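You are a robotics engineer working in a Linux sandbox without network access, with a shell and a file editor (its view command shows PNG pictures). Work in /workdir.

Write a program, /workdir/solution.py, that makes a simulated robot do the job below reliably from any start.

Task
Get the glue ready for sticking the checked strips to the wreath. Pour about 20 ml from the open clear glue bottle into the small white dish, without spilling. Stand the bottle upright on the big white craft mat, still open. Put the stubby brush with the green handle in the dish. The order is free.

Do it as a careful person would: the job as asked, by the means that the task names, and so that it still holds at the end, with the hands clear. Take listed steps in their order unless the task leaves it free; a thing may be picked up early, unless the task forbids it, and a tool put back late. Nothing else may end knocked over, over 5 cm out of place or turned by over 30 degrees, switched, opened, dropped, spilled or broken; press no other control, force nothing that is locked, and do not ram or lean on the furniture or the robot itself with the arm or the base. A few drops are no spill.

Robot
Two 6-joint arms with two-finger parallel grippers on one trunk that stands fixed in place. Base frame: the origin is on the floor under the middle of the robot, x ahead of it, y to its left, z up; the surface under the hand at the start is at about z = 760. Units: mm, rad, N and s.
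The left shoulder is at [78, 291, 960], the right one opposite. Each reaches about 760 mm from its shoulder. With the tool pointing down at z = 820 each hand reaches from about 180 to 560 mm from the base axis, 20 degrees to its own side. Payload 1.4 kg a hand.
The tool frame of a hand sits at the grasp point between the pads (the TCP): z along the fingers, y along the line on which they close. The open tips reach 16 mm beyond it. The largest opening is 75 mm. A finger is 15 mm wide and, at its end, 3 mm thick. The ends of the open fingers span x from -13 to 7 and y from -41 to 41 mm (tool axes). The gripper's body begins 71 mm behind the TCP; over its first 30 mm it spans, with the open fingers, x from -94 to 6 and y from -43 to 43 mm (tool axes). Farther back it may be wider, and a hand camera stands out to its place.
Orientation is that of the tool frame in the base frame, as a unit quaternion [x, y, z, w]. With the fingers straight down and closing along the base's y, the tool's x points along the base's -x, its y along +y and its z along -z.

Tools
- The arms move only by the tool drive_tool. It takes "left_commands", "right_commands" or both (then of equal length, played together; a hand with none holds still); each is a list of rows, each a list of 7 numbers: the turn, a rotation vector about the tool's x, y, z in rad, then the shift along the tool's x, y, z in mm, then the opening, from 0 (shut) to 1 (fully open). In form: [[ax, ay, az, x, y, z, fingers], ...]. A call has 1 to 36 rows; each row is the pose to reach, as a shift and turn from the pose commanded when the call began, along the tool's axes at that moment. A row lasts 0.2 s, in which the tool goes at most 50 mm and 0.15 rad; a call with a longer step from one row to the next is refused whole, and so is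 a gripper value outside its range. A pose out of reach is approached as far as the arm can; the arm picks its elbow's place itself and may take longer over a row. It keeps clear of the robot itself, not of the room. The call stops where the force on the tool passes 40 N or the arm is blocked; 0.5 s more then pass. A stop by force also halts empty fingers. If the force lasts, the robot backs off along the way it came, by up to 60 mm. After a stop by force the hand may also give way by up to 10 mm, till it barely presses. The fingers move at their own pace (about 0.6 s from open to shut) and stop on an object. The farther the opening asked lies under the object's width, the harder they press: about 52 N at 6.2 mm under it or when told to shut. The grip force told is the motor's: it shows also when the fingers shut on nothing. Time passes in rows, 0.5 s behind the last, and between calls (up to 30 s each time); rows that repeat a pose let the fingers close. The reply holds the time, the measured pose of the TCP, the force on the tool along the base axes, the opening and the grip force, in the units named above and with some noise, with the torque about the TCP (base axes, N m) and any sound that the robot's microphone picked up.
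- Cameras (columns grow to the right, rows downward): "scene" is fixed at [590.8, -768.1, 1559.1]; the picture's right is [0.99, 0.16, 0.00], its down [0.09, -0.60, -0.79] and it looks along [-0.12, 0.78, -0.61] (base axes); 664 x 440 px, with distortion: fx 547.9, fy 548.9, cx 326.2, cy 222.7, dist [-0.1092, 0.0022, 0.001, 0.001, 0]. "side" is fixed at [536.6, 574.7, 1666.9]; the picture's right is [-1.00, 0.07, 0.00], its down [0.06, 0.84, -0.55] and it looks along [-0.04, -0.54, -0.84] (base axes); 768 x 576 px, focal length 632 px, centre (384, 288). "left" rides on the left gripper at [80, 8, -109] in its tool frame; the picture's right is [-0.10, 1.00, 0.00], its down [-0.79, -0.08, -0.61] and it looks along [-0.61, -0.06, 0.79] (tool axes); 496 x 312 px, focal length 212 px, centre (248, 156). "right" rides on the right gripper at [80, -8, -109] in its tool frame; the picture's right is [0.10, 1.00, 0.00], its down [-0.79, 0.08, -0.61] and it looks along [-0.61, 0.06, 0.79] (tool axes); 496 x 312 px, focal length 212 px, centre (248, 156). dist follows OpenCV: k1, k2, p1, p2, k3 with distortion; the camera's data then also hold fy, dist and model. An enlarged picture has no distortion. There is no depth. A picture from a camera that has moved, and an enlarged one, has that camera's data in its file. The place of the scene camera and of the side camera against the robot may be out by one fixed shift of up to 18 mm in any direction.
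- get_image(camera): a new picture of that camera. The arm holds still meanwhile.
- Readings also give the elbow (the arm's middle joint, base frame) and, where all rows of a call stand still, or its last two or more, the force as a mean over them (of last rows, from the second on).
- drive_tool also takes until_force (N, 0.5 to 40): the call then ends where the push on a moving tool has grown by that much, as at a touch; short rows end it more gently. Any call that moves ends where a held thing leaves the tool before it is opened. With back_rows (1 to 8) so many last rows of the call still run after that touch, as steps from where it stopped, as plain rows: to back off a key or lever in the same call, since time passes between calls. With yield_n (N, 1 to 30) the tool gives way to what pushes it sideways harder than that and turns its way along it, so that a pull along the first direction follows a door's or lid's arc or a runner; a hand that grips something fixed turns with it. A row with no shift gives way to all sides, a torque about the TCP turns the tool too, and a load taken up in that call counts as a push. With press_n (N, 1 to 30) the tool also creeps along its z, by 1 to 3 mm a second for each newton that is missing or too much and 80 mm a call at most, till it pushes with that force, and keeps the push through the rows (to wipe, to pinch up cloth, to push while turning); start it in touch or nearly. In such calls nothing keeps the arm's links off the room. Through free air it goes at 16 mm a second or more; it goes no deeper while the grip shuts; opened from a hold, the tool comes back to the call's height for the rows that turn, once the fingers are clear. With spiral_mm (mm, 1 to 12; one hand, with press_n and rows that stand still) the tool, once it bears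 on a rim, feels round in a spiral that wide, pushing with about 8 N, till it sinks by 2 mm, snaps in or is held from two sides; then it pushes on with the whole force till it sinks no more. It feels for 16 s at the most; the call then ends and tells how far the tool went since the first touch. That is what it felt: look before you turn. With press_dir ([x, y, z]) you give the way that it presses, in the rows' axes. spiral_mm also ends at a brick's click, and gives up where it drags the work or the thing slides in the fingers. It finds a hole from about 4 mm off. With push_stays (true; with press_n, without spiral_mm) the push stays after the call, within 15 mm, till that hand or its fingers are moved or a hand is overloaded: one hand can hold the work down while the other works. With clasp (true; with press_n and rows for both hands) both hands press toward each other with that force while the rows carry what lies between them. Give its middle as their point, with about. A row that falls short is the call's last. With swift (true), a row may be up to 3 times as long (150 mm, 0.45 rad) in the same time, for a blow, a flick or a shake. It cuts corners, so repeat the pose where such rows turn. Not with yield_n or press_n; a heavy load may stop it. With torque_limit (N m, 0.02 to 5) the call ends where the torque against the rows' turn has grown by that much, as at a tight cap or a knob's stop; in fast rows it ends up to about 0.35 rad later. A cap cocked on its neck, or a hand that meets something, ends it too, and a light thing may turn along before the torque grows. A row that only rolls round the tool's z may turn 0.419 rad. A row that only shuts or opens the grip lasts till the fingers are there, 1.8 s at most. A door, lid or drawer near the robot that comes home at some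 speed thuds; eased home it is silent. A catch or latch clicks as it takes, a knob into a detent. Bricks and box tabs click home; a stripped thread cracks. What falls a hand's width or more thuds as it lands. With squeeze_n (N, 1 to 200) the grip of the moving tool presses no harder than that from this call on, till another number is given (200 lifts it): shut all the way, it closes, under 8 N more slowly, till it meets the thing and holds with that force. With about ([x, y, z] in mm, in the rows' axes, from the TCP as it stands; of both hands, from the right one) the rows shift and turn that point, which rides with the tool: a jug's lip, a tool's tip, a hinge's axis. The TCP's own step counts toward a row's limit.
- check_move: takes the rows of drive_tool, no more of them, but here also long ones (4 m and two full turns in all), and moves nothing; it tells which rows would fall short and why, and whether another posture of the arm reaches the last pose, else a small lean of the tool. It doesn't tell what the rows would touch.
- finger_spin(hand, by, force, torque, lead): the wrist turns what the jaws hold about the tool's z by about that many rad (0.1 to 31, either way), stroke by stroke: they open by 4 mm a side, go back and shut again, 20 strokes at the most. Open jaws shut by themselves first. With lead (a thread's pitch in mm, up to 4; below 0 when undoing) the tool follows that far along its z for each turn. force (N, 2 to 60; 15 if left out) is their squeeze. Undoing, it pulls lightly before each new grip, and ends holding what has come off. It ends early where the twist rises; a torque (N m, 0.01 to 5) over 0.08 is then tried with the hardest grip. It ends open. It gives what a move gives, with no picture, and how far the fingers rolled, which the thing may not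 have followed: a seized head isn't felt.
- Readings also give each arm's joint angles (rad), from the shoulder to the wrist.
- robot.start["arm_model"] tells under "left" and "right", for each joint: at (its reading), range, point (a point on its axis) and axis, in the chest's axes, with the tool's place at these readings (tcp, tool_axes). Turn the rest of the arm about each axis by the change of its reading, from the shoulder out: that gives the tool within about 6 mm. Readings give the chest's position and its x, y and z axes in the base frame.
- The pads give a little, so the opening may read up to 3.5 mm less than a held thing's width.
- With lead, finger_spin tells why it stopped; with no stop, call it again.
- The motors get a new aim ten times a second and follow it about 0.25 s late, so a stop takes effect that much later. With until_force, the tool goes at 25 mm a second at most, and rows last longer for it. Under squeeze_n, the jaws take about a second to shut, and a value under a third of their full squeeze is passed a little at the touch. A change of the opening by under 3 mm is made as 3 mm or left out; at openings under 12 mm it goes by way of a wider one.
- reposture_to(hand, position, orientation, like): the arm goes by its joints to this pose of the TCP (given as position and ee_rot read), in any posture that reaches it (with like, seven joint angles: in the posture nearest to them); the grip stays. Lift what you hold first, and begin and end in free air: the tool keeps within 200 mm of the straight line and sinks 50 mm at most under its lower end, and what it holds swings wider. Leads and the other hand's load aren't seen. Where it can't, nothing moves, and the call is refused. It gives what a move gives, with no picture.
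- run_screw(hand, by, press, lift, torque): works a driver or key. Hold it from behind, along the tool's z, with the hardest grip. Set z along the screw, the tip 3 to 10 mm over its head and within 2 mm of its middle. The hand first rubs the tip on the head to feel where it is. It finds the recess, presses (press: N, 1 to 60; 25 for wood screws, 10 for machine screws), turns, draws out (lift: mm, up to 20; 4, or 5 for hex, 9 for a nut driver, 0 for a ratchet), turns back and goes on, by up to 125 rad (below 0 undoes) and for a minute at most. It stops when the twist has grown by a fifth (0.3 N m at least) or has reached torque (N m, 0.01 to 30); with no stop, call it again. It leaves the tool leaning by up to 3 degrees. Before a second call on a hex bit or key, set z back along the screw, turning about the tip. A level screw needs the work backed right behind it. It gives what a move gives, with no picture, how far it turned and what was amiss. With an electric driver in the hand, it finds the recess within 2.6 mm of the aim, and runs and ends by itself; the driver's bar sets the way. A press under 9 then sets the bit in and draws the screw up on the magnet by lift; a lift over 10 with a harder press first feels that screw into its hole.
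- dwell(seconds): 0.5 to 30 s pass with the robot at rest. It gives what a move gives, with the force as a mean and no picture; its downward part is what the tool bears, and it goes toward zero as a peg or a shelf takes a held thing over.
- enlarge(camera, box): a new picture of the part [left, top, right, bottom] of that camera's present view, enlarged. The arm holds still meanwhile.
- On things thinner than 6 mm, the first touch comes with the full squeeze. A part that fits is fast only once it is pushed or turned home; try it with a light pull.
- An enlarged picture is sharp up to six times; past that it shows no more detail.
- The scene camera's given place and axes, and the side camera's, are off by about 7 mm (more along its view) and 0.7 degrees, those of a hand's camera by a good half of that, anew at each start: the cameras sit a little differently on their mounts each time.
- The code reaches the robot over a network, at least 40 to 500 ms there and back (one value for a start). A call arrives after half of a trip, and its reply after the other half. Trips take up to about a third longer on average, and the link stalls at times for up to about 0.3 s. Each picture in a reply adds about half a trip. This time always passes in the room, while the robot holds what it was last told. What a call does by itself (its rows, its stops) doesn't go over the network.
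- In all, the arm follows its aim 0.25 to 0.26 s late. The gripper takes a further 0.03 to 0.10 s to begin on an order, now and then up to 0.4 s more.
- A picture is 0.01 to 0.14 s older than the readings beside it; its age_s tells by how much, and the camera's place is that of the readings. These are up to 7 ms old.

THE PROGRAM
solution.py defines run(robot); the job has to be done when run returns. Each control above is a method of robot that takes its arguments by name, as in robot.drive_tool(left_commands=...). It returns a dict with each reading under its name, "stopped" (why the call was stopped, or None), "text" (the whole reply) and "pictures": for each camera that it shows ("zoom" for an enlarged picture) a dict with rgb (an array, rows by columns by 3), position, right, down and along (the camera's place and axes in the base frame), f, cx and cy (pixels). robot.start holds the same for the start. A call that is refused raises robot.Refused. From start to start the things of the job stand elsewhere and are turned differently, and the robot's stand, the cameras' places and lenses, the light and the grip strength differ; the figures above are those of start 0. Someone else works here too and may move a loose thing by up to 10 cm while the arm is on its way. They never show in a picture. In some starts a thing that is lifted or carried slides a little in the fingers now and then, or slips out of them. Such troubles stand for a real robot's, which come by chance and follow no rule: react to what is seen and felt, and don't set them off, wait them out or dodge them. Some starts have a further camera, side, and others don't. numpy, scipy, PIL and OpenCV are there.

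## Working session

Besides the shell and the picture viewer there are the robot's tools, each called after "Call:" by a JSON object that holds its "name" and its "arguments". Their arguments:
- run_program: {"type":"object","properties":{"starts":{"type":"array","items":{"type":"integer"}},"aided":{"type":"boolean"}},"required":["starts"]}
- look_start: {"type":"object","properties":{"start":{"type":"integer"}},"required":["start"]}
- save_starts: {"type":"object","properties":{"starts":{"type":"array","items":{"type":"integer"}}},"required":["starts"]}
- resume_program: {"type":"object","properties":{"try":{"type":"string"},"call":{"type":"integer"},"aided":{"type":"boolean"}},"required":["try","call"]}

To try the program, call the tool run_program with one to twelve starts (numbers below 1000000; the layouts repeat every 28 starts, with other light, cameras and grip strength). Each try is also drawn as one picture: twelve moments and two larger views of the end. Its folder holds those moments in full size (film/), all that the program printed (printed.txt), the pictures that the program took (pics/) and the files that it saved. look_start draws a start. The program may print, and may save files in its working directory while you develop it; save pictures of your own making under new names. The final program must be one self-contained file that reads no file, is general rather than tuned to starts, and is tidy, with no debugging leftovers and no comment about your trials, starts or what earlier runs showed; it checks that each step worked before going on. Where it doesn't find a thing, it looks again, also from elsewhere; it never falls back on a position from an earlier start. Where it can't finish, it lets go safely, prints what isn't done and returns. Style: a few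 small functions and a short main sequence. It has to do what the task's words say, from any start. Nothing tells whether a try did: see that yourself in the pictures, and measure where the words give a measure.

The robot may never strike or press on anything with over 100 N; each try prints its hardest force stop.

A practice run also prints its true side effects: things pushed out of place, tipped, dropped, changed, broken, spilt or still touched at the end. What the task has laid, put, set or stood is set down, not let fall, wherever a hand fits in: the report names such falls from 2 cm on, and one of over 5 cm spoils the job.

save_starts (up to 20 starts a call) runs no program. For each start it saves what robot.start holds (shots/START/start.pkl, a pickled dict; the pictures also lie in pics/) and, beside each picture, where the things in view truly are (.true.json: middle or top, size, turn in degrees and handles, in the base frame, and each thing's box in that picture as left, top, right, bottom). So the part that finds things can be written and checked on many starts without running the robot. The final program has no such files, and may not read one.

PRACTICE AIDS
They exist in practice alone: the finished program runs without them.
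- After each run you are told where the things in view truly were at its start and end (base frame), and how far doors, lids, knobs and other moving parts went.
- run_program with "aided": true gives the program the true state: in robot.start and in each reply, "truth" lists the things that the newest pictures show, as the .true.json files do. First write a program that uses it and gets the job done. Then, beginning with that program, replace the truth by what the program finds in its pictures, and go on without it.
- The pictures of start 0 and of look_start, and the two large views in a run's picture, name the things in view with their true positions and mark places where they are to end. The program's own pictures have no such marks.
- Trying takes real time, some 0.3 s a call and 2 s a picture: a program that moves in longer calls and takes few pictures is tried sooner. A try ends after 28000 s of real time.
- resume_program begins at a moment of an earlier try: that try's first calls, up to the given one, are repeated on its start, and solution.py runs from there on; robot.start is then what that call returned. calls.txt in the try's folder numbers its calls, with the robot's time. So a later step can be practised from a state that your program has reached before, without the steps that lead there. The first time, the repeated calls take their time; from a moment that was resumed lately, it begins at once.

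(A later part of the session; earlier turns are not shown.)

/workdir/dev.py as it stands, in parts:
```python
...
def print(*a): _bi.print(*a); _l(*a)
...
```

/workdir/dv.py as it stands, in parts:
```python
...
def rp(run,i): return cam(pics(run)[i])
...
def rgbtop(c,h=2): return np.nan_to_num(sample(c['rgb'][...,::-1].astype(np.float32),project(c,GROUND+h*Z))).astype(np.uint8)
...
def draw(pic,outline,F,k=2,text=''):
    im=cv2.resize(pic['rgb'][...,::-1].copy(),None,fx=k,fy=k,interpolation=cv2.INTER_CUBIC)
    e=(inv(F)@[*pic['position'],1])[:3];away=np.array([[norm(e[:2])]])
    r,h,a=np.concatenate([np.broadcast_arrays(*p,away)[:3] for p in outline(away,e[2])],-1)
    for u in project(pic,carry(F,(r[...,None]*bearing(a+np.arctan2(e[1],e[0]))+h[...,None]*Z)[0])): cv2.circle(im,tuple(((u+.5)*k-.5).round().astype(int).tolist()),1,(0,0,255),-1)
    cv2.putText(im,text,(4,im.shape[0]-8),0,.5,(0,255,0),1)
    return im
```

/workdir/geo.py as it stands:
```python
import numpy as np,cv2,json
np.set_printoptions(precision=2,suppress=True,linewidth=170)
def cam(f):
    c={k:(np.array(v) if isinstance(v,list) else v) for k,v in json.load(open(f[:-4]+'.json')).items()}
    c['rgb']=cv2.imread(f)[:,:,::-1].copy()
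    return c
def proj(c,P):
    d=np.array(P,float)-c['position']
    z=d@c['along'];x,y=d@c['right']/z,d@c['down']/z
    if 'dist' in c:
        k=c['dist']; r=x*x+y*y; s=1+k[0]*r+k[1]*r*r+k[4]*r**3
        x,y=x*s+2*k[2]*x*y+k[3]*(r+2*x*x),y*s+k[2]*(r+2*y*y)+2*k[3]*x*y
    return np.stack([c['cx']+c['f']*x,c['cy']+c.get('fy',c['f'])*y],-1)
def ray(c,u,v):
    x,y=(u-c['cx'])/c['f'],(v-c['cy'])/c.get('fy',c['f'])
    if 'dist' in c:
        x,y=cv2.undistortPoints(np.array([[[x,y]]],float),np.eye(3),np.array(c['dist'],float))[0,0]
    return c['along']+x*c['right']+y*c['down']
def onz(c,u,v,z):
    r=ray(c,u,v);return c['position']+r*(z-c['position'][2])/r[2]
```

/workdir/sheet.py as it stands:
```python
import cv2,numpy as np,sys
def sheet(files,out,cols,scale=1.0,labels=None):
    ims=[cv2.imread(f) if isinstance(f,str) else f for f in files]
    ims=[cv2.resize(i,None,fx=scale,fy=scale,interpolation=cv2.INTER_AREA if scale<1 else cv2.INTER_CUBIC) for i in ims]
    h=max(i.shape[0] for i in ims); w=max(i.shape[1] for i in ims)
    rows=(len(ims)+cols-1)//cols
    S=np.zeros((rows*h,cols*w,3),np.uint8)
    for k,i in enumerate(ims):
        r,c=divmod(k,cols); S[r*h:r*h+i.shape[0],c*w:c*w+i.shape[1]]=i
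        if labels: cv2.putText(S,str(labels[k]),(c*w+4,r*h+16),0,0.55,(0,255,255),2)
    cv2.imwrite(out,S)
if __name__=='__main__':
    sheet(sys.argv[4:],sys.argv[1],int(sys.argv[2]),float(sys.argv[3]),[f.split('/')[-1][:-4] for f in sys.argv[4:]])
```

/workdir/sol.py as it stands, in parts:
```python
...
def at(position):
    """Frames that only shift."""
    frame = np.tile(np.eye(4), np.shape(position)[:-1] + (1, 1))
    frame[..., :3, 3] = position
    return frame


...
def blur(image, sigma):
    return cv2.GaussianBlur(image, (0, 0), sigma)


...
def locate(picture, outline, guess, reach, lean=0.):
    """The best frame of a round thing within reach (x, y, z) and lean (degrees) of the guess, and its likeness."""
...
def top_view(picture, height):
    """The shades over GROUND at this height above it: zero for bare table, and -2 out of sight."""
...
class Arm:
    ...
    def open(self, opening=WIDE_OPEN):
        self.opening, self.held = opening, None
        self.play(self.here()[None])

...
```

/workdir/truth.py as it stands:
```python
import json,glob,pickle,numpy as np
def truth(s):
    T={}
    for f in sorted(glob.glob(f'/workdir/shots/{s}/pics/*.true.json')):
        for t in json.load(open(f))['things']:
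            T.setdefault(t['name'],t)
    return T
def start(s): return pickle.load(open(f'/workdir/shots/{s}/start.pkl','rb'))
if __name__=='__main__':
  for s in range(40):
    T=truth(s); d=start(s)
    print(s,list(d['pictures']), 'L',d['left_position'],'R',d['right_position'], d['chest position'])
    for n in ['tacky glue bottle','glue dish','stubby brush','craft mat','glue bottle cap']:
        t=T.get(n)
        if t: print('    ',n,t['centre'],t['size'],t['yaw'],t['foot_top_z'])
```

View /workdir/runs/029_start105/film.png

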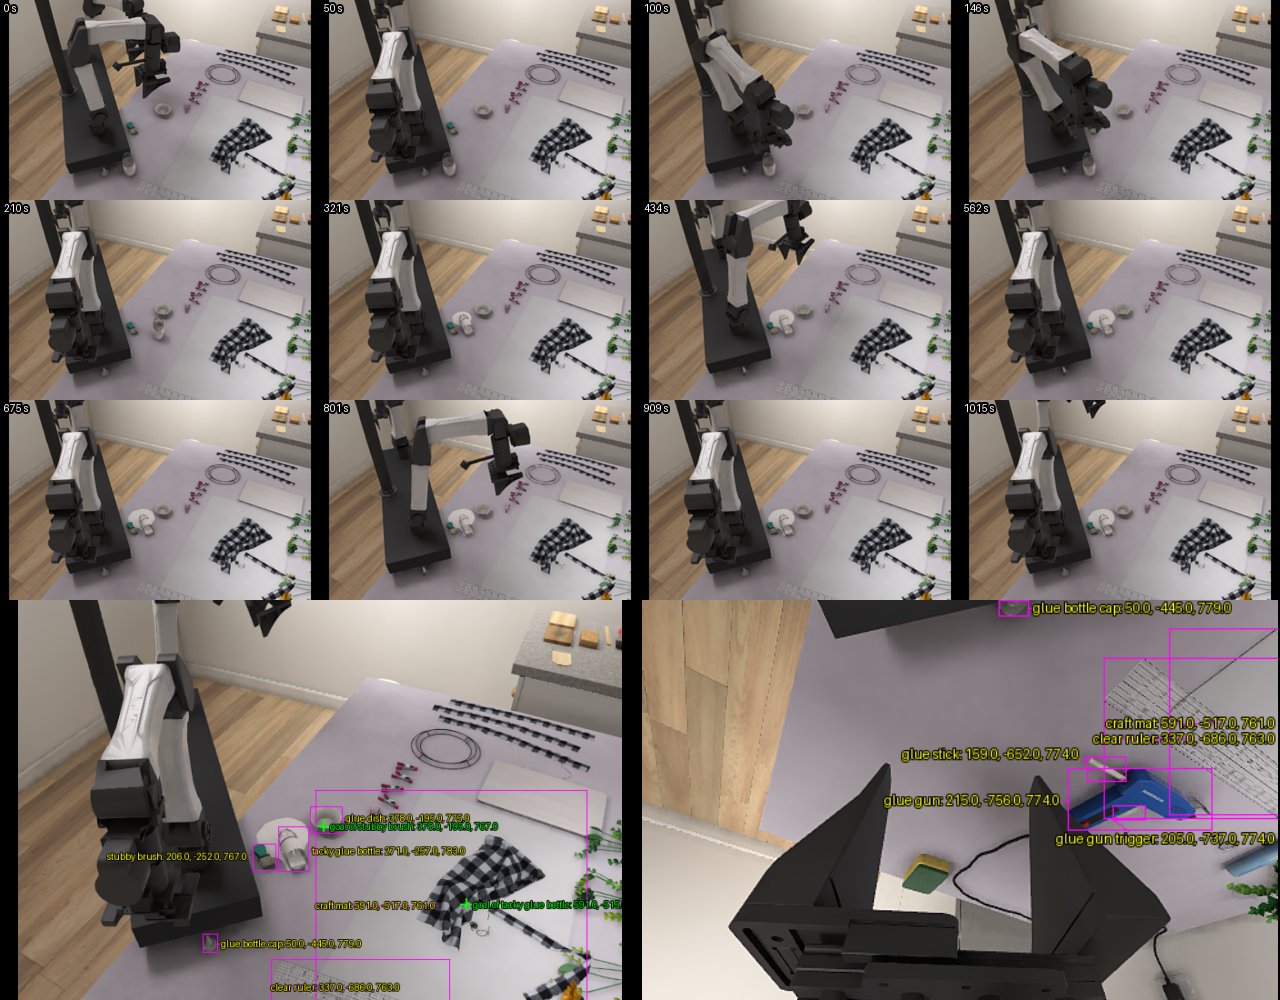

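```bash
cd /workdir && cat > q2.py <<'EOF'
from dv import *
run='029_start105'
pic=rp(run,6)
light,green,warm=top_view(pic,2)
g=blur(green,2)
plain=(light>-.6)&(np.abs(warm)<.25)&(np.abs(g)<.09)
pale=np.where(plain,np.clip((g-.022)/.012,-1,1),0)
a=rgbtop(pic)[::2,::2];b=cv2.cvtColor(((pale+1)*127).astype(np.uint8),cv2.COLOR_GRAY2BGR)[::2,::2]
top=np.hstack([a,b])
ims=[]
for c in 10,12:
    p=rp(run,c);F,s=locate(p,bottle_outline,at([153,-492,765.]),(24,24,24),7);ims.append(draw(p,bottle_outline,F,1,f'{s:.2f}'))
bot=np.hstack(ims)
W=max(top.shape[1],bot.shape[1]);pad=lambda x:np.pad(x,((0,0),(0,W-x.shape[1]),(0,0)))
cv2.imwrite('v/a.png',np.vstack([pad(top),pad(bot)]))
EOF
python q2.py; grep -v "^> offset" runs/029_start105/log.txt | awk '/Not done: pour/{f=1} f' | head -75 | cut -c1-170
```

```text
Not done: pour glue
78 get_image scene
> locate bottle 0.96 [150. -480. 760.] yaw0
> locate dish 1.06 [382. -204. 760.] yaw0
> find_mat 1.37 [512. 672. 760.] yaw-44
> bottle_is_on_mat False inside -866
79 get_image scene
> locate bottle 0.95 [150. -480. 760.] yaw0
> locate dish 1.06 [382. -204. 760.] yaw0
> find_mat 1.36 [512. 672. 760.] yaw-44
> plan_bottle right pitch 90 camup False [[320. -328. 760.]]
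80 t168 r 7r [147 -480 976] F [-2 1 0] w 75.1 err [-3 0 0] 0.4d
81 get_image right
> locate bottle 0.80 [150. -491.8 770.] lean[-1.4 2.4] yaw0
> hover bottle right 38 ease [32.6 48.6 38.9 46.7]
82 t170 r 3r [151 -491 949] F [0 0 1] w 75.1 err [2 -2 4] 0.5d
83 get_image right
> locate bottle 0.84 [149.2 -491.9 769.8] lean[-2.2 2.9] yaw0
84 t173 r 3r [147 -489 905] F [0 0 4] w 75.1 err [1 0 1] 0.6d
85 get_image right
> locate bottle 0.86 [146.5 -492.2 766.4] lean[-1.5 3.7] yaw0
86 t175 r 1r [145 -487 900] F [1 0 2] w 75.1 err [0 0 -1] 0.5d
87 t177 r 7r [144 -488 836] F [1 -1 2] w 75.1 err [-1 -1 0] 0.5d
88 t180 r 1r [143 -487 835] F [0 1 1] w 43.7 squee=25 err [-1 1 -1] 0.5d
89 get_image right bottle[149 -469 818]/4/0
> check_hold 0.0 grip at [0. 0. 70.] pitch 90.0
90 t184 r 9r [143 -486 894] F [2 1 -4] w 43.7 err [0 2 -6] 0.9d
91 t188 r 14r [316 -340 902] F [0 -2 0] w 43.7 err [1 -4 6] 0.7d
92 get_image right bottle[312 -334 885]/-4/4
> check_hold 2.7 grip at [2.3 -1.3 70.7] pitch 92.7
93 t190 r 5r [314 -337 866] F [4 0 -2] w 43.7 err [0 1 -1] 0.8d
94 t195 r 18r [315 -338 836] F [0 1 5] w 43.7 press=3 err [1 -1 -30] 0.8d
95 t199 r 18r [315 -338 835] F [-1 0 5] w 43.7 press=3 err [0 0 0] 0.8d
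96 t201 r 1r [316 -338 834] F [-1 1 3] w 74.9 err [0 0 -2] 1.0d
97 t203 r 9r [311 -339 892] F [1 1 -1] w 74.9 err [-5 2 -9] 0.8d
98 t205 r 6r [317 -341 975] F [0 1 -3] w 74.9 err [2 0 0] 0.9d
99 get_image right bottle[310 -330 818]/-3/0
> locate bottle 0.77 [325.3 -336.8 766.1] lean[-2.8 0.3] yaw0
100 t210 r 12r [-9 -513 982] F [0 -2 0] w 74.9 err [3 -3 5] 0.3d
101 get_image scene
> locate bottle 0.81 [314. -340. 760.] yaw0
> locate dish 1.06 [382. -204. 760.] yaw0
> find_mat 1.36 [512. 672. 760.] yaw-44
> plan_bottle left pitch 26 camup False None
102 t220 l 19r [473 347 975] F [-2 -1 -1] w 75.1 err [-4 -2 0] 0.6d
103 t225 l 18r [276 -203 971] F [-3 7 -2] w 75.1 err [5 3 2] 0.4d
104 get_image left
> locate bottle 0.89 [294.4 -348.2 765.9] lean[4.1 1.5] yaw-0
> hover bottle left 38 ease [103.5 52.7 26. 52.4]
105 t229 l 8r [283 -291 912] F [-1 4 1] w 75.1 err [-1 -1 1] 0.7d
106 get_image left
> locate bottle 1.10 [293.8 -338.9 768.9] lean[4.8 2.2] yaw-0
107 t231 l 3r [284 -285 880] F [2 -5 1] w 75.1 err [0 -5 6] 0.7d
108 get_image left
> locate bottle 1.02 [298.6 -338.3 769.4] lean[5.6 1.] yaw-0
109 t233 l 1r [290 -280 874] F [0 0 2] w 75.1 err [0 0 0] 0.7d
110 t235 l 7r [308 -334 843] F [-5 12 2] w 75.1 err [3 3 -2] 1.0d
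111 t236 l 1r [305 -338 845] F [-4 9 2] w 75.1 err [-1 0 0] 0.9d
112 t239 l 1r [305 -338 845] F [-2 6 1] w 43.4 squee=25 err [0 0 0] 0.9d
113 get_image left bottle[306 -331 819]/-2/3
> check_hold 1.3 grip at [1.1 4.3 70.2] pitch 27.3
114 t243 l 9r [302 -330 876] F [0 0 -3] w 43.2 err [-3 7 -35] 3.0d
115 t250 l 25r [696 98 949] F [1 -2 -2] w 43.2 err [-3 -7 2] 3.3d
116 t256 l 24r [595 657 921] F [-5 -6 -1] w 42.7 err [2 -2 22] 1.4d
117 get_image left bottle[587 656 897]/65/3
> check_hold 7.5 grip at [0.6 6.5 68.8] pitch 34.8
118 t260 l 7r [591 663 869] F [0 0 -1] w 42.7 err [-1 2 1] 1.2d
119 t264 l 18r [593 663 818] F [-1 0 0] w 42.7 press=3 err [2 0 -52] 0.7d
120 t268 l 18r [591 660 756] F [0 -1 0] w 42.7 press=3 err [-2 -3 -62] 1.4d
stand_bottle: nothing was felt under the hand
121 t270 l 3r [588 658 779] F [0 0 -2] w 42.7 err [-3 -2 -17] 2.5d
122 t273 l 10r [593 661 908] F [-2 -3 -1] w 42.5 err [5 4 18] 0.9d
123 t279 l 25r [664 85 998] F [5 0 -2] w 41.8 err [0 2 -20] 3.0d
124 t285 l 24r [313 -334 922] F [-5 12 -2] w 41.2 err [2 2 19] 0.8d
125 get_image left bottle[309 -316 895]/-3/4
```

View /workdir/v/a.png

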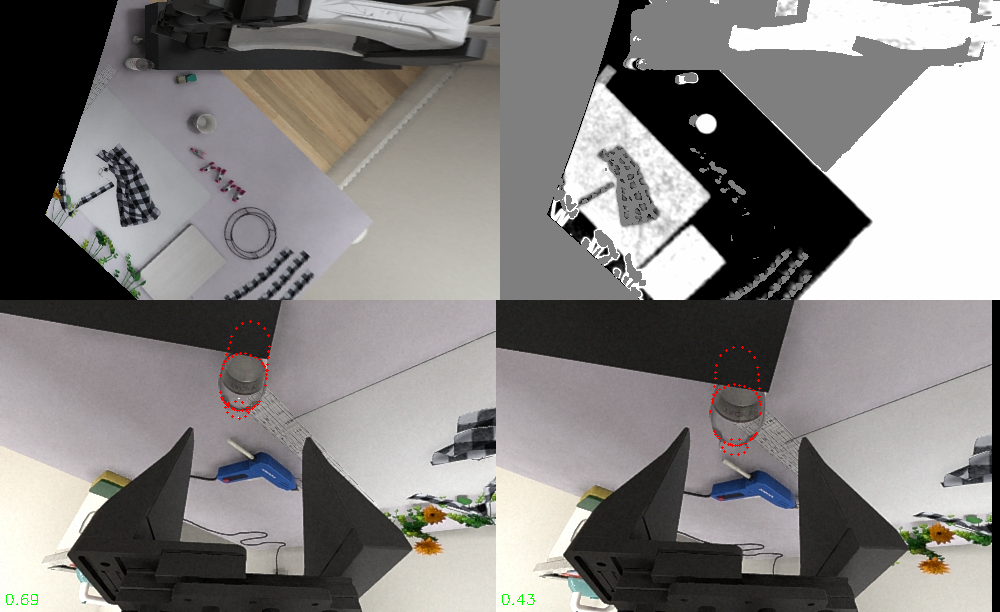

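```bash
cd /workdir && grep -v "^> offset" runs/029_start105/log.txt | awk '/^125 get_image/{f=1} f' | head -24 | cut -c1-250; ls shots | wc -l; ls shots | tr '\n' ' '; cat truth.py; ls *.py | tr '\n' ' '
```

```text
125 get_image left bottle[309 -316 895]/-3/4
> check_hold 1.2 grip at [14.8 5.4 74.] pitch 35.9
126 t288 l 7r [314 -344 890] F [0 0 1] w 41.2 left LIMIT: row 6 (row 6: the arm is stretched; short by 8.0 mm and 0.0 rad) err [0 7 19] 0.2d
clear_hands: the left arm was held up
127 t289 l 3r [312 -341 889] F [-1 4 -1] w 41.2 left LIMIT: row 1 (row 1: the arm is stretched; short by 6.0 mm and 0.0 rad) err [-1 3 -42] 1.0d
128 t291 l 22r [329 -351 934] F [-1 1 -4] w 41.2 left LIMIT: row 3 (row 3: the arm is stretched; short by 14.0 mm and 0.017 rad) err [19 -9 28] 6.3d
clear_hands: the left arm was held up
129 t292 l 3r [328 -349 940] F [0 -1 -5] w 41.2 left LIMIT: row 2 (row 2: the arm is stretched; short by 14.0 mm and 0.0 rad) err [-1 3 -33] 6.0d
130 t296 l 14r [315 -345 927] F [-6 15 -2] w 40.9 err [5 -2 21] 8.1d
131 get_image left bottle[312 -326 897]/0/11
> check_hold 1.5 grip at [22.2 4.2 73.8] pitch 37.4
132 t299 l 8r [315 -350 886] F [0 0 -1] w 40.9 left LIMIT: row 5 (row 5: the arm is stretched; short by 6.0 mm and 0.017 rad) err [0 8 15] 3.0d
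clear_hands: the left arm was held up
133 t300 l 3r [314 -348 901] F [1 -1 -3] w 40.9 left LIMIT: row 2 (row 2: the arm is stretched; short by 7.0 mm and 0.0 rad) err [-1 2 -25] 3.3d
134 t306 l 24r [303 -341 919] F [-8 15 -3] w 37.4 err [-3 -2 16] 4.4d
135 get_image left bottle[275 -257 783]/-178/90
> check_hold 0.0 grip at [22.2 4.2 73.8] pitch 37.4
136 t309 l 7r [304 -344 924] F [2 -1 0] w 0.0 stopped in row 1 (left hand): the held thing left the tool; the commanded pose is now the measured one err [-10 14 54] 5.4d
clear_hands: the bottle left the fingers
137 t310 l 1r [303 -343 922] F [4 -10 2] w 50.0 err [-1 1 -3] 0.4d
138 t316 l 23r [586 350 973] F [12 0 3] w 50.0 err [4 0 -1] 0.4d
139 t321 l 22r [-14 514 983] F [0 1 1] w 50.0 err [-2 4 6] 0.5d
140 get_image scene bottle[271 -257 783]/-178/90
> locate bottle 0.45 [274. -292. 760.] yaw0
54
0 1 10 11 12 13 14 15 16 17 18 19 2 20 21 22 23 24 25 26 27 28 29 3 30 31 32 33 34 35 36 37 38 39 4 44 5 51 57 59 6 60 66 69 7 70 74 75 77 78 8 80 82 9 import json,glob,pickle,numpy as np
def truth(s):
    T={}
    for f in sorted(glob.glob(f'/workdir/shots/{s}/pics/*.true.json')):
        for t in json.load(open(f))['things']:
            T.setdefault(t['name'],t)
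    return T
def start(s): return pickle.load(open(f'/workdir/shots/{s}/start.pkl','rb'))
if __name__=='__main__':
  for s in range(40):
    T=truth(s); d=start(s)
    print(s,list(d['pictures']), 'L',d['left_position'],'R',d['right_position'], d['chest position'])
    for n in ['tacky glue bottle','glue dish','stubby brush','craft mat','glue bottle cap']:
        t=T.get(n)
        if t: print('    ',n,t['centre'],t['size'],t['yaw'],t['foot_top_z'])
arm.py dbg.py dev.py dv.py e.py e1.py e2.py ed.py exp1.py exp2.py exp3.py exp4.py feat0.py geo.py grip_view.py kin0.py lib1.py ov.py pnp.py prof.py q1.py q2.py res.py see.py sheet.py sol.py sol_v3.py sol_v4.py sol_v5.py solution.py survey.py survey2.py t1.py t2.py t3.py t4.py t5.py t6.py t7.py t8.py t9.py tk.py truth.py u1.py u2.py u3.py u4.py u5.py w1.py w10.py w11.py w12.py w2.py w3.py w4.py w5.py w6.py w7.py w8.py w9.py x1.py x2.py x3.py x4.py y1.py y2.py y3.py y4.py y5.py y6.py y7.py y8.py y9.py z1.py z2.py z3.py z4.py z5.py z6.py z7.py z8.py z9.py 
```

```bash
cd /workdir && grep -v "^> offset" runs/029_start94/log.txt | awk '/pour_glue: the bottle is not/{exit} 1' | grep -v "^> locate dish\|dwell\|^> gauge\|^> find_mat" | cut -c1-150 | sed 's/get_image/img/' | head -230 | tail -215
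```

```text
10 t27 r 3r [411 -183 929] F [0 0 2] w 74.9 err [1 5 4] 1.1d
11 img right
> locate bottle 0.74 [435.1 -208.6 761.7] lean[-2.5 -3.4] yaw-0
12 t29 r 4r [409 -190 883] F [0 0 3] w 74.9 err [1 -1 0] 1.0d
13 img right
> locate bottle 0.77 [433.1 -210.9 758.2] lean[-2.7 -3.7] yaw-0
14 t31 r 1r [406 -192 878] F [2 2 2] w 74.9 err [0 -1 -1] 0.8d
15 t33 r 7r [430 -215 827] F [-1 -1 2] w 74.9 err [0 0 3] 0.9d
16 t35 r 1r [430 -216 826] F [-1 0 1] w 45.5 squee=25 err [0 0 -1] 0.8d
17 img right bottle[435 -219 818]/0/0
> check_hold 1.1 grip at [-1.1 -0.6 66.5] pitch 59.1
18 t39 r 9r [424 -219 877] F [0 0 -5] w 45.1 err [-7 -3 -14] 1.5d
19 t44 r 24r [451 -93 900] F [-6 -8 -1] w 45.1 err [5 1 8] 0.4d
20 img right bottle[458 -102 896]/-87/39
> hover dish right 250 ease [44.9 27.4 19.1 16.7]
21 img right
> check_hold -0.8 grip at [-1.7 -2.2 65.6] pitch 58.4
22 t47 r 1r [449 -84 894] F [-8 -6 -2] w 45.1 err [0 0 1] 0.4d
23 t50 r 9r [451 -83 830] F [0 0 -1] w 45.1 err [-4 0 -12] 1.9d
24 img right bottle[459 -95 824]/-85/62
> measure_glue 0.0 ml
> check_hold -1.0 grip at [-1.3 -1.5 66.5] pitch 57.4
> tip [187.5 -40. 0.] 76.0 x16
25 t58 r 32r [451 -82 846] F [3 2 -2] w 44.4 err [2 2 4] 1.4d
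27 img right
> measure_glue 0.0 ml
> check_hold 0.4 grip at [-1.3 -3.2 64.5] pitch 57.8
> tip [187.5 -40. 0.] 78.3 x16
28 t69 r 32r [451 -82 844] F [0 -2 -1] w 44.4 err [0 -1 2] 1.1d
30 img right
> measure_glue 0.0 ml
> check_hold -0.2 grip at [-1.5 -3. 63.9] pitch 57.6
> tip [187.5 -40. 0.] 81.0 x16
31 t80 r 32r [452 -81 840] F [2 2 -1] w 44.4 err [0 1 0] 1.4d
33 img right
> measure_glue 0.0 ml
> check_hold 0.0 grip at [-1.5 -3.4 64.3] pitch 57.6
> tip [187.5 -40. 0.] 83.6 x16
34 t90 r 32r [453 -81 840] F [5 5 -3] w 44.4 err [1 1 0] 1.2d
36 img right
> measure_glue 0.0 ml
> check_hold -0.2 grip at [-1.3 -3.4 64.3] pitch 57.4
> tip [187.5 -40. 0.] 86.4 x16
37 t101 r 32r [450 -82 842] F [2 1 0] w 44.1 err [-1 0 1] 1.6d
39 img right
> measure_glue 0.0 ml
> check_hold 2.5 grip at [-2.8 -4.1 65.1] pitch 59.9
> tip [187.5 -40. 0.] 86.6 x16
40 t112 r 32r [451 -82 842] F [2 3 -2] w 43.8 err [1 -1 -1] 1.6d
42 img right
> measure_glue 0.0 ml
> check_hold 1.7 grip at [-2. -4.6 67.7] pitch 61.6
> tip [187.5 -40. 0.] 87.5 x16
43 t123 r 32r [448 -82 848] F [2 2 -1] w 43.8 err [0 0 3] 1.3d
45 img right
> measure_glue 0.7 ml
> check_hold 0.4 grip at [-2. -4.1 68.3] pitch 61.9
> tip [187.5 -40. 0.] 88.8 x16
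46 t134 r 32r [447 -81 845] F [3 4 -1] w 43.8 err [0 0 -2] 1.1d
48 img right
> measure_glue 3.9 ml
> check_hold 0.6 grip at [-2.4 -4.1 68.3] pitch 62.5
> tip [187.5 -40. 0.] 89.1 x16
49 t146 r 32r [448 -81 850] F [2 3 -1] w 43.8 err [1 1 3] 1.0d
51 img right
> measure_glue 5.1 ml
> check_hold 1.8 grip at [-3.5 -4.1 69.5] pitch 64.2
> tip [187.5 -40. 0.] 88.7 x16
52 t157 r 32r [445 -81 851] F [2 2 0] w 43.8 err [-1 -1 0] 1.3d
54 img right
> measure_glue 6.0 ml
> check_hold 0.0 grip at [-3.5 -4.1 69.5] pitch 64.2
> tip [187.5 -40. 0.] 90.2 x16
55 t168 r 32r [449 -78 855] F [2 2 1] w 43.8 err [3 3 4] 1.1d
57 img right
> measure_glue 5.1 ml
> check_hold 4.9 grip at [-3.5 -4.3 73.2] pitch 69.1
> tip [187.5 -40. 0.] 88.6 x16
58 t179 r 32r [442 -80 862] F [1 1 0] w 43.8 err [0 0 -1] 1.2d
60 img right
> measure_glue 5.6 ml
> check_hold -0.2 grip at [-3.3 -4.3 70.7] pitch 69.0
> tip [187.5 -40. 0.] 91.2 x16
61 t191 r 32r [446 -80 863] F [-3 -3 0] w 43.8 err [1 0 -1] 1.2d
63 img right
> measure_glue 5.6 ml
> check_hold 3.3 grip at [-3.6 -4.5 72.2] pitch 72.3
> tip [187.5 -40. 0.] 90.3 x16
64 t202 r 32r [441 -82 870] F [2 0 -1] w 43.8 err [-2 -2 -3] 1.4d
66 img right
> measure_glue 12.2 ml
> check_hold 3.8 grip at [-4.3 -4.5 73.3] pitch 76.0
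> tip [187.5 -40. 0.] 87.1 x16
67 t213 r 32r [442 -79 885] F [5 5 -1] w 43.8 err [1 0 1] 1.2d
69 img right
> measure_glue 12.7 ml
> check_hold 0.4 grip at [-4.3 -4.5 74.8] pitch 76.4
> tip [187.5 -40. 0.] 88.1 x16
70 t224 r 32r [441 -78 888] F [2 1 0] w 43.8 err [0 0 2] 1.3d
72 img right
> measure_glue 12.7 ml
> check_hold -0.2 grip at [-4.1 -4.2 75.5] pitch 76.2
> tip [187.5 -40. 0.] 89.6 x16
73 t236 r 32r [443 -78 886] F [3 3 1] w 43.8 err [2 0 0] 1.2d
75 img right
> measure_glue 14.4 ml
> check_hold 0.0 grip at [-4.1 -4.2 75.5] pitch 76.2
> tip [187.5 -40. 0.] 90.7 x16
76 t247 r 32r [441 -80 887] F [4 4 0] w 43.8 err [1 0 0] 1.0d
78 img right
> measure_glue 15.0 ml
> check_hold 1.9 grip at [-6.9 -4.4 74.6] pitch 78.1
79 t252 r 3r [440 -78 909] F [0 1 -1] w 43.8 err [-1 -1 3] 0.4d
pour_glue: only 15 ml came out
80 t253 r 3r [442 -78 940] F [0 0 -3] w 43.8 err [2 0 -9] 1.2d
81 t259 r 24r [424 -211 904] F [3 3 -1] w 43.8 err [2 3 4] 0.7d
82 img right bottle[429 -216 888]/10/4
> check_hold 1.3 grip at [-3.9 -2.3 73.9] pitch 79.4
83 t262 r 6r [425 -215 869] F [-1 0 1] w 43.8 err [-1 -1 7] 0.5d
84 t266 r 18r [425 -215 834] F [1 1 4] w 43.8 press=3 err [0 0 -36] 0.6d
85 t271 r 18r [427 -215 833] F [-3 -1 6] w 43.8 press=3 err [2 0 -1] 0.9d
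86 t272 r 1r [427 -214 831] F [-2 1 3] w 74.5 err [1 0 -2] 1.1d
87 t274 r 10r [424 -218 926] F [-1 0 -2] w 74.5 err [-3 -4 -14] 0.8d
88 t279 r 21r [237 -531 962] F [1 0 -1] w 74.5 err [2 1 4] 0.6d
89 t284 r 21r [-14 -511 978] F [1 0 -2] w 74.5 err [-2 -1 1] 0.6d
90 img scene bottle[429 -221 818]/10/0
> locate bottle 0.95 [414. -216. 760.] yaw0
> plan_bottle right pitch 58 camup True None
91 t293 r 21r [239 -517 965] F [-3 1 -1] w 74.5 err [-2 4 -2] 0.6d
92 t298 r 21r [407 -184 964] F [-2 -3 0] w 74.5 err [1 -4 2] 0.8d
93 img right
> locate bottle 0.65 [433.3 -209.8 763.4] lean[-0.7 0.] yaw0
> hover bottle right 42 ease [51.9 51.9 22. 34.1]
94 t300 r 3r [411 -182 928] F [0 1 1] w 74.5 err [3 3 4] 1.2d
95 img right
> locate bottle 0.71 [434.5 -206.6 764.6] lean[-3. -3.8] yaw-0
96 t302 r 3r [406 -185 886] F [0 0 2] w 74.5 err [-1 1 0] 0.9d
97 img right
> locate bottle 0.76 [431.4 -208.5 761.8] lean[-2.7 -3.5] yaw-0
98 t304 r 1r [403 -189 881] F [1 1 0] w 74.5 err [-1 0 -2] 0.7d
99 t306 r 7r [430 -214 831] F [0 1 2] w 74.5 err [2 -1 4] 0.7d
100 t307 r 1r [429 -213 827] F [0 1 2] w 74.5 err [1 0 -1] 0.5d
101 t309 r 1r [427 -214 824] F [0 -2 1] w 44.4 squee=25 err [-2 -1 -3] 0.5d
102 img right bottle[431 -220 818]/10/1
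> check_hold 1.3 grip at [-0.8 -0.6 64.3] pitch 59.4
103 t313 r 9r [422 -218 879] F [0 0 -4] w 44.1 err [-4 -3 -10] 1.2d
104 t317 r 13r [448 -169 920] F [-4 -4 0] w 44.1 err [3 2 7] 0.4d
105 t320 r 12r [443 -96 895] F [-8 -7 -2] w 44.1 err [1 0 2] 0.4d
106 img right bottle[449 -105 893]/-86/39
> hover dish right 240 ease [35.1 25. 17.3 17.9]
107 img right bottle[449 -104 893]/-86/39
> check_hold -0.7 grip at [-1.2 -2. 64.1] pitch 58.6
108 t322 r 1r [448 -90 891] F [-8 -7 -3] w 44.1 err [1 1 -2] 0.4d
109 t325 r 9r [451 -92 832] F [5 5 -3] w 43.8 err [-3 -1 -10] 1.9d
110 img right bottle[459 -103 826]/-88/59
> measure_glue 12.7 ml
> check_hold 1.9 grip at [-2.1 -3.5 65.5] pitch 60.5
> tip [180. -40. 0.] 79.0 x16
111 t333 r 32r [449 -87 846] F [2 3 -2] w 43.8 err [0 1 3] 1.4d
113 img right
> measure_glue 13.9 ml
> check_hold 1.1 grip at [-2.3 -4.3 67.3] pitch 61.6
> tip [180. -40. 0.] 79.2 x16
114 t344 r 32r [449 -87 848] F [4 6 -2] w 43.8 err [1 0 2] 1.4d
116 img right
> measure_glue 13.9 ml
> check_hold 0.2 grip at [-2.3 -3.9 67.7] pitch 61.8
> tip [180. -40. 0.] 80.1 x16
117 t356 r 32r [448 -86 847] F [4 4 -1] w 43.8 err [1 1 2] 1.1d
119 img right
> measure_glue 13.9 ml
> check_hold 2.1 grip at [-2.3 -3.9 68.5] pitch 63.8
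> tip [180. -40. 0.] 79.1 x16
120 t367 r 32r [446 -88 849] F [2 2 -1] w 43.8 err [-1 -1 2] 1.2d
122 img right
> measure_glue 14.4 ml
> check_hold -0.2 grip at [-2.1 -3.7 67.6] pitch 63.6
> tip [180. -40. 0.] 80.4 x16
123 t378 r 32r [448 -87 846] F [3 2 -2] w 43.8 err [0 0 -1] 1.2d
125 img right
> measure_glue 15.0 ml
> check_hold 3.2 grip at [-3.4 -3.5 67.1] pitch 66.8
> tip [180. -40. 0.] 78.3 x16
126 t389 r 32r [450 -85 858] F [4 4 0] w 43.8 err [2 1 4] 0.9d
128 img right bottle[458 -97 848]/-86/54
> measure_glue 13.9 ml
> check_hold 0.4 grip at [-2.8 -3.9 67.8] pitch 67.2
> tip [180. -40. 0.] 78.8 x16
129 t401 r 32r [447 -84 856] F [5 3 -1] w 43.8 err [0 1 0] 1.0d
131 img right
> measure_glue 14.4 ml
> check_hold -0.7 grip at [-3. -3.7 66.6] pitch 66.4
> tip [180. -40. 0.] 80.5 x16
132 t412 r 32r [450 -86 855] F [2 0 0] w 43.8 err [1 0 2] 1.0d
134 img right
> measure_glue 13.9 ml
> check_hold 0.8 grip at [-2.8 -3.7 67.8] pitch 67.2
> tip [180. -40. 0.] 80.6 x16
135 t423 r 32r [448 -86 854] F [3 5 -2] w 43.8 err [1 0 -1] 0.9d
137 img right
> measure_glue 15.0 ml
> check_hold -0.2 grip at [-2.8 -3.7 67.2] pitch 67.0
> tip [180. -40. 0.] 81.7 x16
138 t434 r 32r [448 -86 856] F [-2 -2 0] w 43.8 err [0 0 2] 0.9d
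140 img right
> measure_glue 13.9 ml
> check_hold 0.0 grip at [-3. -3.5 66.6] pitch 67.0
> tip [180. -40. 0.] 82.6 x16
141 t446 r 32r [450 -85 856] F [2 4 1] w 43.8 err [1 1 1] 1.0d
143 img right
> measure_glue 13.9 ml
> check_hold -3.0 grip at [-1.3 -4.4 67.6] pitch 64.0
> tip [180. -40. 0.] 86.5 x16
144 t456 r 32r [447 -88 846] F [-2 -2 1] w 43.8 err [-1 -1 0] 1.3d
146 img right
```

```bash
cd /workdir && grep -v "^> offset" runs/029_start94/log.txt | awk '/^146 get_image/{f=1} /pour_glue: the bottle is not/{exit} f' | grep -v "^> locate dish\|dwell\|^> gauge\|^> find_mat" | cut -c1-210 | sed 's/get_image/img/' | grep -v " 32r .*err" | head -110; cat y4.py; cat y1.py
```

```text
146 img right
> measure_glue 14.4 ml
> check_hold 3.0 grip at [-2.8 -3.9 68.1] pitch 67.0
> tip [180. -40. 0.] 84.4 x16
149 img right
> measure_glue 13.9 ml
> check_hold 2.3 grip at [-3.6 -3.7 67.6] pitch 69.2
> tip [180. -40. 0.] 83.0 x16
152 img right
> measure_glue 14.4 ml
> check_hold 3.8 grip at [-3.8 -3.9 69.3] pitch 73.0
> tip [180. -40. 0.] 80.2 x16
155 img right
> measure_glue 14.4 ml
> check_hold 0.4 grip at [-3. -4.2 71.6] pitch 73.4
> tip [180. -40. 0.] 80.7 x16
158 img right
> measure_glue 13.9 ml
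> check_hold -0.2 grip at [-3. -3.9 70.8] pitch 73.2
> tip [180. -40. 0.] 81.8 x16
161 img right
> measure_glue 14.4 ml
> check_hold 0.0 grip at [-3. -3.9 70.8] pitch 73.2
> tip [180. -40. 0.] 82.7 x16
164 img right
> measure_glue 14.4 ml
> check_hold 0.0 grip at [-3. -3.9 70.8] pitch 73.2
> tip [180. -40. 0.] 83.6 x16
167 img right
> measure_glue 13.9 ml
> check_hold 0.0 grip at [-3. -3.9 70.8] pitch 73.2
> tip [180. -40. 0.] 84.5 x16
170 img right
> measure_glue 15.0 ml
> check_hold 0.0 grip at [-3. -3.9 70.8] pitch 73.2
> tip [180. -40. 0.] 85.4 x16
173 img right
> measure_glue 13.9 ml
> check_hold 0.0 grip at [-3. -3.9 70.8] pitch 73.2
> tip [180. -40. 0.] 86.3 x16
176 img right
> measure_glue 15.0 ml
> check_hold -6.2 grip at [-1.5 -4.4 69.5] pitch 67.0
> tip [180. -40. 0.] 93.4 x16
179 img right
> measure_glue 14.4 ml
> check_hold 14.8 grip at [-2.3 -3.9 73.6] pitch 81.8
180 t588 r 2r [436 -88 892] F [-4 -3 -3] w 43.8 err [-3 -2 -9] 1.6d
pour_glue: only 15 ml came out
181 t589 r 3r [438 -87 930] F [0 -1 -3] w 43.8 err [2 1 -2] 1.6d
182 t593 r 13r [439 -171 926] F [7 6 0] w 43.8 err [2 2 6] 0.9d
183 t596 r 13r [421 -216 897] F [-4 -1 -3] w 43.8 err [-1 0 0] 1.1d
184 img right bottle[424 -219 881]/10/4
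> check_hold -0.2 grip at [-1.4 -2. 73.8] pitch 81.6
185 t599 r 5r [425 -214 868] F [-1 0 1] w 43.8 err [1 1 8] 0.4d
186 t603 r 18r [427 -214 833] F [0 1 4] w 43.8 press=3 err [2 0 -34] 0.7d
187 t607 r 18r [428 -214 833] F [0 0 5] w 43.8 press=3 err [1 0 0] 0.8d
188 t608 r 1r [428 -214 831] F [-2 -1 3] w 74.5 err [0 0 -2] 1.2d
189 t611 r 10r [424 -216 926] F [0 0 -3] w 74.5 err [-4 -1 -14] 0.6d
190 t616 r 21r [241 -532 964] F [-2 1 0] w 74.5 err [4 -2 5] 0.5d
191 t621 r 21r [-16 -511 978] F [0 0 0] w 74.5 err [-5 0 1] 0.5d
192 img scene bottle[429 -218 818]/10/0
> locate bottle 0.91 [414. -216. 760.] yaw0
> plan_bottle right pitch 58 camup True None
193 t632 r 21r [241 -519 968] F [-4 3 -2] w 74.5 err [1 5 1] 0.8d
194 t637 r 21r [406 -187 962] F [-2 -2 -1] w 74.5 err [-2 -5 -1] 0.8d
195 img right
> locate bottle 0.71 [434.8 -205.4 763.7] lean[-1.8 -1.2] yaw-0
> hover bottle right 42 ease [53.1 53. 22.1 35.3]
196 t639 r 3r [411 -181 929] F [1 2 2] w 74.5 err [3 2 5] 0.9d
197 img right
> locate bottle 0.69 [432.6 -206.3 761.2] lean[-2. -0.9] yaw-0
198 t642 r 4r [407 -182 882] F [1 -1 2] w 74.5 err [1 1 -1] 0.9d
199 img right
> locate bottle 0.76 [431. -203.6 760.6] lean[-3.4 -3.6] yaw-0
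200 t644 r 1r [402 -184 878] F [3 1 0] w 74.5 err [0 -1 -4] 0.7d
201 t646 r 7r [428 -205 832] F [-1 1 3] w 74.5 err [0 3 5] 0.7d
202 t647 r 1r [427 -208 826] F [0 0 2] w 74.5 err [0 0 -1] 0.7d
203 t649 r 1r [428 -209 825] F [0 0 1] w 44.4 squee=25 err [0 -1 -1] 0.7d
204 img right bottle[433 -214 818]/11/1
> check_hold 0.7 grip at [-2.4 -0.2 64.7] pitch 58.7
205 t653 r 9r [423 -212 877] F [0 0 -4] w 44.4 err [-5 -4 -13] 1.3d
206 t657 r 13r [448 -165 920] F [-5 -5 -2] w 44.4 err [2 0 8] 0.5d
207 t660 r 12r [443 -90 895] F [-9 -9 -3] w 44.1 err [2 0 1] 0.4d
208 img right bottle[449 -101 891]/-86/39
> hover dish right 240 ease [31. 26. 18. 18.2]
209 img right bottle[449 -101 892]/-86/38
> check_hold -0.7 grip at [-3. -2. 63.8] pitch 58.0
210 t663 r 1r [448 -88 892] F [-4 -3 -1] w 44.1 err [0 1 0] 0.8d
211 t665 r 9r [450 -90 832] F [3 4 -1] w 44.1 err [-4 -1 -10] 1.7d
212 img right bottle[457 -102 825]/-88/62
> measure_glue 13.9 ml
> check_hold -1.3 grip at [-2.5 -1.9 62.7] pitch 56.7
> tip [180. -40. 0.] 79.2 x16
215 img right
> measure_glue 13.3 ml
> check_hold 1.7 grip at [-3.4 -3.6 63.6] pitch 58.4
> tip [180. -40. 0.] 78.6 x16
218 img right
> measure_glue 13.3 ml
> check_hold 1.5 grip at [-3.8 -4.1 64.3] pitch 59.8
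> tip [180. -40. 0.] 78.3 x16
221 img right
> measure_glue 13.9 ml
> check_hold 0.6 grip at [-4.3 -3.9 65.3] pitch 60.4
> tip [180. -40. 0.] 78.8 x16
224 img right
> measure_glue 14.4 ml
> check_hold -0.2 grip at [-4. -3.7 65.3] pitch 60.2
> tip [180. -40. 0.] 80.0 x16
from dv import *
ims=[]
for a in sys.argv[1:]:
    run,cs=a.split(':')
    for c in cs.split(','):
        im=rp(run,int(c))['rgb'][...,::-1].copy();im=cv2.resize(im,(496,312),interpolation=cv2.INTER_AREA);cv2.putText(im,run[9:]+':'+c,(4,14),0,.5,(0,0,255),1);ims.append(im)
while len(ims)%3: ims.append(ims[0]*0)
cv2.imwrite('v/a.png',np.vstack([np.hstack(ims[i:i+3]) for i in range(0,len(ims),3)]))
# gauge sheet: dish crops with fitted shore, for each dip of a run
from dv import *
import re
def crops(run):
    L=open(glob.glob(f'runs/{run}*')[0]+'/log.txt').read().split('\n')
    out=[];call=None;F=None
    for l in L:
        m=re.match(r'(\d+) get_image',l)
        if m: call=int(m[1])
        m=re.match(r'> locate dish \S+ \[([^]]*)\](?: lean\[([^]]*)\])?',l)
        if m:
            p=np.array(m[1].split(),float);ln=np.array((m[2] or '0 0').split(),float)
            F=at(p);F[:3,:3]=Rotation.from_rotvec([-ln[1],ln[0],0],degrees=True).as_matrix()
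        if l.startswith('> measure_glue'): out.append((call,F.copy(),l.split()[2]))
    return out
if __name__=='__main__':
    rows=[]
    for run in sys.argv[1:]:
        row=[]
        for call,F,ml in crops(run)[-6:]:
            pic=rp(run,call);u,v=project(pic,origin(F)+14*Z).astype(int);h=65
            im=cv2.copyMakeBorder(pic['rgb'][...,::-1],h,h,h,h,0)[v:v+2*h,u:u+2*h]
            im=cv2.resize(im,None,fx=2,fy=2,interpolation=cv2.INTER_CUBIC)
            cv2.putText(im,f'{run[9:]}:{call} {ml} {gauge(pic,F)[1]:.1f}',(2,14),0,.5,(0,0,255),1);row.append(im)
        rows.append(np.hstack(row))
    cv2.imwrite('v/a.png',np.vstack(rows))
```

```bash
cd /workdir && grep -v "^> offset" runs/029_start94/log.txt | awk '/^224 get_image/{f=1} /pour_glue: the bottle is not/{exit} f' | grep -v "^> locate dish\|dwell\|^> gauge\|^> find_mat" | cut -c1-250 | sed 's/get_image/img/' > /tmp/x.txt; grep -n "held up" /tmp/x.txt; grep -B22 -A22 "pour_glue: the right arm was held" /tmp/x.txt; grep "^> tip" /tmp/x.txt | awk '{printf "%s ", $6}'; echo; grep "^> measure" /tmp/x.txt | awk '{printf "%s ", $3}'
```

```text
100:pour_glue: the right arm was held up
> check_hold -7.7 grip at [-4.8 -3.5 71.3] pitch 68.0
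> tip [180. -40. 0.] 91.9 x16
270 t892 r 33r [447 -82 864] F [1 1 0] w 43.8 err [0 1 0] 0.9d
272 img right
> measure_glue 13.9 ml
> check_hold 0.0 grip at [-4.8 -3.5 71.3] pitch 68.0
> tip [180. -40. 0.] 92.8 x16
273 t904 r 32r [446 -83 862] F [2 1 0] w 43.8 err [0 1 1] 1.2d
275 img right
> measure_glue 14.4 ml
> check_hold 0.0 grip at [-4.8 -3.5 71.3] pitch 68.0
> tip [180. -40. 0.] 93.7 x16
276 t915 r 32r [444 -86 862] F [-3 -3 0] w 43.8 err [-1 -1 -1] 1.2d
278 img right
> measure_glue 13.9 ml
> check_hold -10.8 grip at [-7.2 -3.8 73.9] pitch 57.2
> tip [180. -40. 0.] 105.4 x16
279 t926 r 33r [443 -83 847] F [2 2 0] w 43.8 err [0 0 -2] 1.3d
281 img right
> measure_glue 13.3 ml
> check_hold -11.8 grip at [-5.9 -4. 73.2] pitch 45.4
282 t934 r 15r [451 -77 873] F [-11 -9 -4] w 43.8 right LIMIT: row 12 (row 12: joint 4 at its end (1 is at the shoulder); short by 4.0 mm and 0.035 rad) err [11 7 -26] 12.7d
pour_glue: the right arm was held up
283 t934 r 4r [452 -76 874] F [-4 -4 -3] w 43.8 right LIMIT: row 1 (row 1: joint 4 at its end (1 is at the shoulder); short by 9.0 mm and 0.035 rad) err [2 2 -38] 23.1d
284 t938 r 14r [431 -146 922] F [3 2 -3] w 43.8 err [-29 -11 -5] 18.2d
285 t942 r 15r [419 -206 898] F [2 4 -2] w 43.8 err [-1 2 1] 0.6d
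286 img right bottle[436 -220 883]/18/40 dish[408 -105 775]/161/0
> check_hold -5.0 grip at [-3.1 -3.3 74.5] pitch 40.3
287 t944 r 5r [425 -209 868] F [0 0 1] w 43.8 err [2 0 7] 1.0d
288 t948 r 18r [428 -208 830] F [-3 -1 6] w 43.8 press=3 err [2 1 -37] 1.3d
289 t953 r 18r [428 -208 831] F [-2 -1 6] w 43.8 press=3 err [1 0 0] 1.6d
290 t954 r 1r [431 -208 834] F [0 0 5] w 74.5 err [2 0 3] 2.7d
291 t956 r 9r [424 -212 926] F [0 -1 -2] w 74.5 err [-7 -4 -14] 1.4d
292 t961 r 21r [208 -553 955] F [2 -1 -2] w 74.5 err [2 0 2] 1.1d
293 t966 r 20r [-14 -513 972] F [0 0 0] w 74.5 err [-2 -3 -5] 1.4d
294 img scene bottle[411 -217 783]/50/90 dish[423 -95 775]/161/0
> locate bottle 0.58 [422. -232. 760.] yaw0
295 img side
> locate bottle 0.39 [446. -44. 760.] yaw0
> plan_bottle right pitch 58 camup True None
296 t978 r 17r [423 -252 972] F [-6 1 -1] w 74.5 err [-2 3 10] 1.8d
297 img right
> locate bottle 0.38 [419.3 -233.2 768.1] lean[2.5 1.7] yaw-0
298 t981 r 2r [384 -270 979] F [4 -2 2] w 74.5 err [4 0 -3] 1.9d
299 img right
80.0 80.8 77.8 78.6 79.5 80.5 81.5 82.5 83.4 84.4 85.4 86.4 83.3 81.9 83.3 91.9 92.8 93.7 105.4 
14.4 14.4 13.9 13.9 13.9 14.4 14.4 13.9 14.4 14.4 14.4 14.4 13.3 15.0 13.9 15.0 13.9 14.4 13.9 13.3 
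```

```bash
cd /workdir && cat > q3.py <<'EOF'
import re,sys
for run in sys.argv[1:]:
    print('==',run);s=''
    for l in open(f'runs/{run}/log.txt'):
        if m:=re.match(r'> tip \[.*\] (\S+)',l): s+=f' |{m[1]}'
        elif m:=re.match(r'> measure_glue (\S+)',l): s+=f' {m[1]}ml'
        elif m:=re.match(r'> check_hold (\S+) grip at \[(\S+) (\S+) (\S+)\] pitch (\S+)',l): s+=f' p{float(m[5]):.0f}z{float(m[4]):.0f}'
        elif m:=re.match(r'(\d+) get_image (left|right) bottle\[.*?\]/\S+/(\d+)',l): s+=f' <{m[1]}:{m[3]}>'
        elif re.match(r'(pour_glue|stand_b|clear_h)',l): s+='\n'+l
    print(s)
EOF
python q3.py 029_start34 029_start102 029_start87 029_start97; python y4.py 029_start94:66,137,179,266,269,275,278,281,286
```

```text
== 029_start34
 <16:1> p48z70 <19:36> p50z69 <23:64> 0.0ml p50z68 |76.0 0.0ml p55z68 |74.6 0.0ml p55z68 |77.2 0.0ml p55z68 |79.8 0.2ml p55z68 |81.9 3.8ml p54z68 |83.8 9.5ml p53z68 |85.5 9.5ml p57z68 |83.4 9.5ml p57z67 |85.6 9.5ml p57z68 |87.1 10.1ml p56z68 |89.7 13.3ml p60z68 |87.0 12.7ml p65z71 |84.2 12.7ml p65z70 |84.8 15.0ml p63z71 |87.8 16.7ml p64z68 |87.6 16.1ml p68z70
pour_glue: only 17 ml came out
 <75:9> p69z72 <94:2> p42z62 <97:38> p45z62 <101:66> 17.3ml p44z62 |80.0 16.7ml p44z64 |81.3 16.7ml p44z64 |82.0 17.3ml p49z64 |78.9 16.1ml p49z65 |79.7 16.7ml p53z64 |76.6 16.7ml p51z65 |79.6 16.7ml p51z65 |80.3 <125:57> 16.7ml p53z64 |79.1 16.7ml p51z64 |82.1 16.7ml p53z64 |80.9 16.7ml p53z64 |82.0 16.7ml p54z64 |82.4 17.3ml p60z64 |79.3 16.7ml p60z64 |80.2 17.3ml p61z65
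pour_glue: only 17 ml came out
 <150:5> p60z68 <169:1> p41z61 <172:38> p44z61 <176:66> 18.5ml p43z60 |80.3 16.7ml p44z60 |80.8 16.7ml p44z60 |81.7 17.3ml p43z60 |83.6 16.7ml p43z60 |84.3 16.7ml p48z61 |81.2 16.7ml p46z60 |83.7 16.7ml p46z61 |84.8 17.3ml p49z66 |82.9 17.3ml p49z67 |83.8 17.3ml p49z67 |84.5 16.7ml p49z67 |85.4 16.7ml p50z66 |84.8 17.3ml p49z67 |86.8 17.9ml p49z67 |87.9 19.1ml p50z69 <224:5> p48z77 <231:0>
stand_bottle: the bottle is not where it was seen

== 029_start102
 <16:0> p86z71 <19:4> p88z72 <26:0> p56z68 <43:39> p54z90 <47:62> 0.0ml p58z89
pour_glue: only 0 ml came out
 <52:2> p58z92 <70:0> p51z68
pour_glue: the bottle left the fingers
 p53z68
pour_glue: the bottle left the fingers
 <105:0> p57z63 <109:44> <110:44> p54z61 <113:65> 2.1ml p56z61 |76.5 0.6ml p56z64 |78.2 0.2ml p57z64 |80.6 0.5ml p56z64 |83.6 0.9ml p60z65 |83.0 1.7ml p60z66 |85.6 2.0ml p68z66 |84.2 2.9ml p68z66 |85.4 7.0ml p68z67 |86.2 12.7ml p68z67 |86.8 16.1ml p68z66 |87.6 19.1ml p68z66 <149:7> p67z73 <156:0>
== 029_start87
 <19:1> p27z78 <23:8> p30z77 <30:0> <43:1> p50z66 <47:39> p52z66 <51:64> 0.0ml p55z69 |76.0 0.0ml p56z71 |77.3 0.0ml p56z70 |79.9 0.0ml p58z72 |80.6 0.0ml p60z72 |81.6 0.9ml p59z71 |83.8 2.0ml p60z71 |84.7 5.6ml p58z71 |87.1 13.3ml p57z72 |88.6 15.0ml p57z73 |89.6 17.9ml p56z72 |91.3 22.2ml p57z73 <89:1> p55z70 <96:0>
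== 029_start97
 <17:0> p50z67 <20:39> p51z66 <24:64> 0.0ml p51z67 |76.0 0.0ml p51z67 |78.5 0.0ml p51z66 |81.1 0.2ml p51z66 |83.1 0.0ml p51z66 |85.9 2.0ml p52z64 |85.1 2.7ml p52z64 |86.7 4.2ml p54z64 |86.9 10.1ml p55z64 |85.8 12.7ml p54z65 |88.2 13.3ml p54z64 |89.7 17.9ml p55z64 |87.9 17.9ml p49z64 |95.2 23.5ml p49z65 <66:3> p54z65 <73:0>
```

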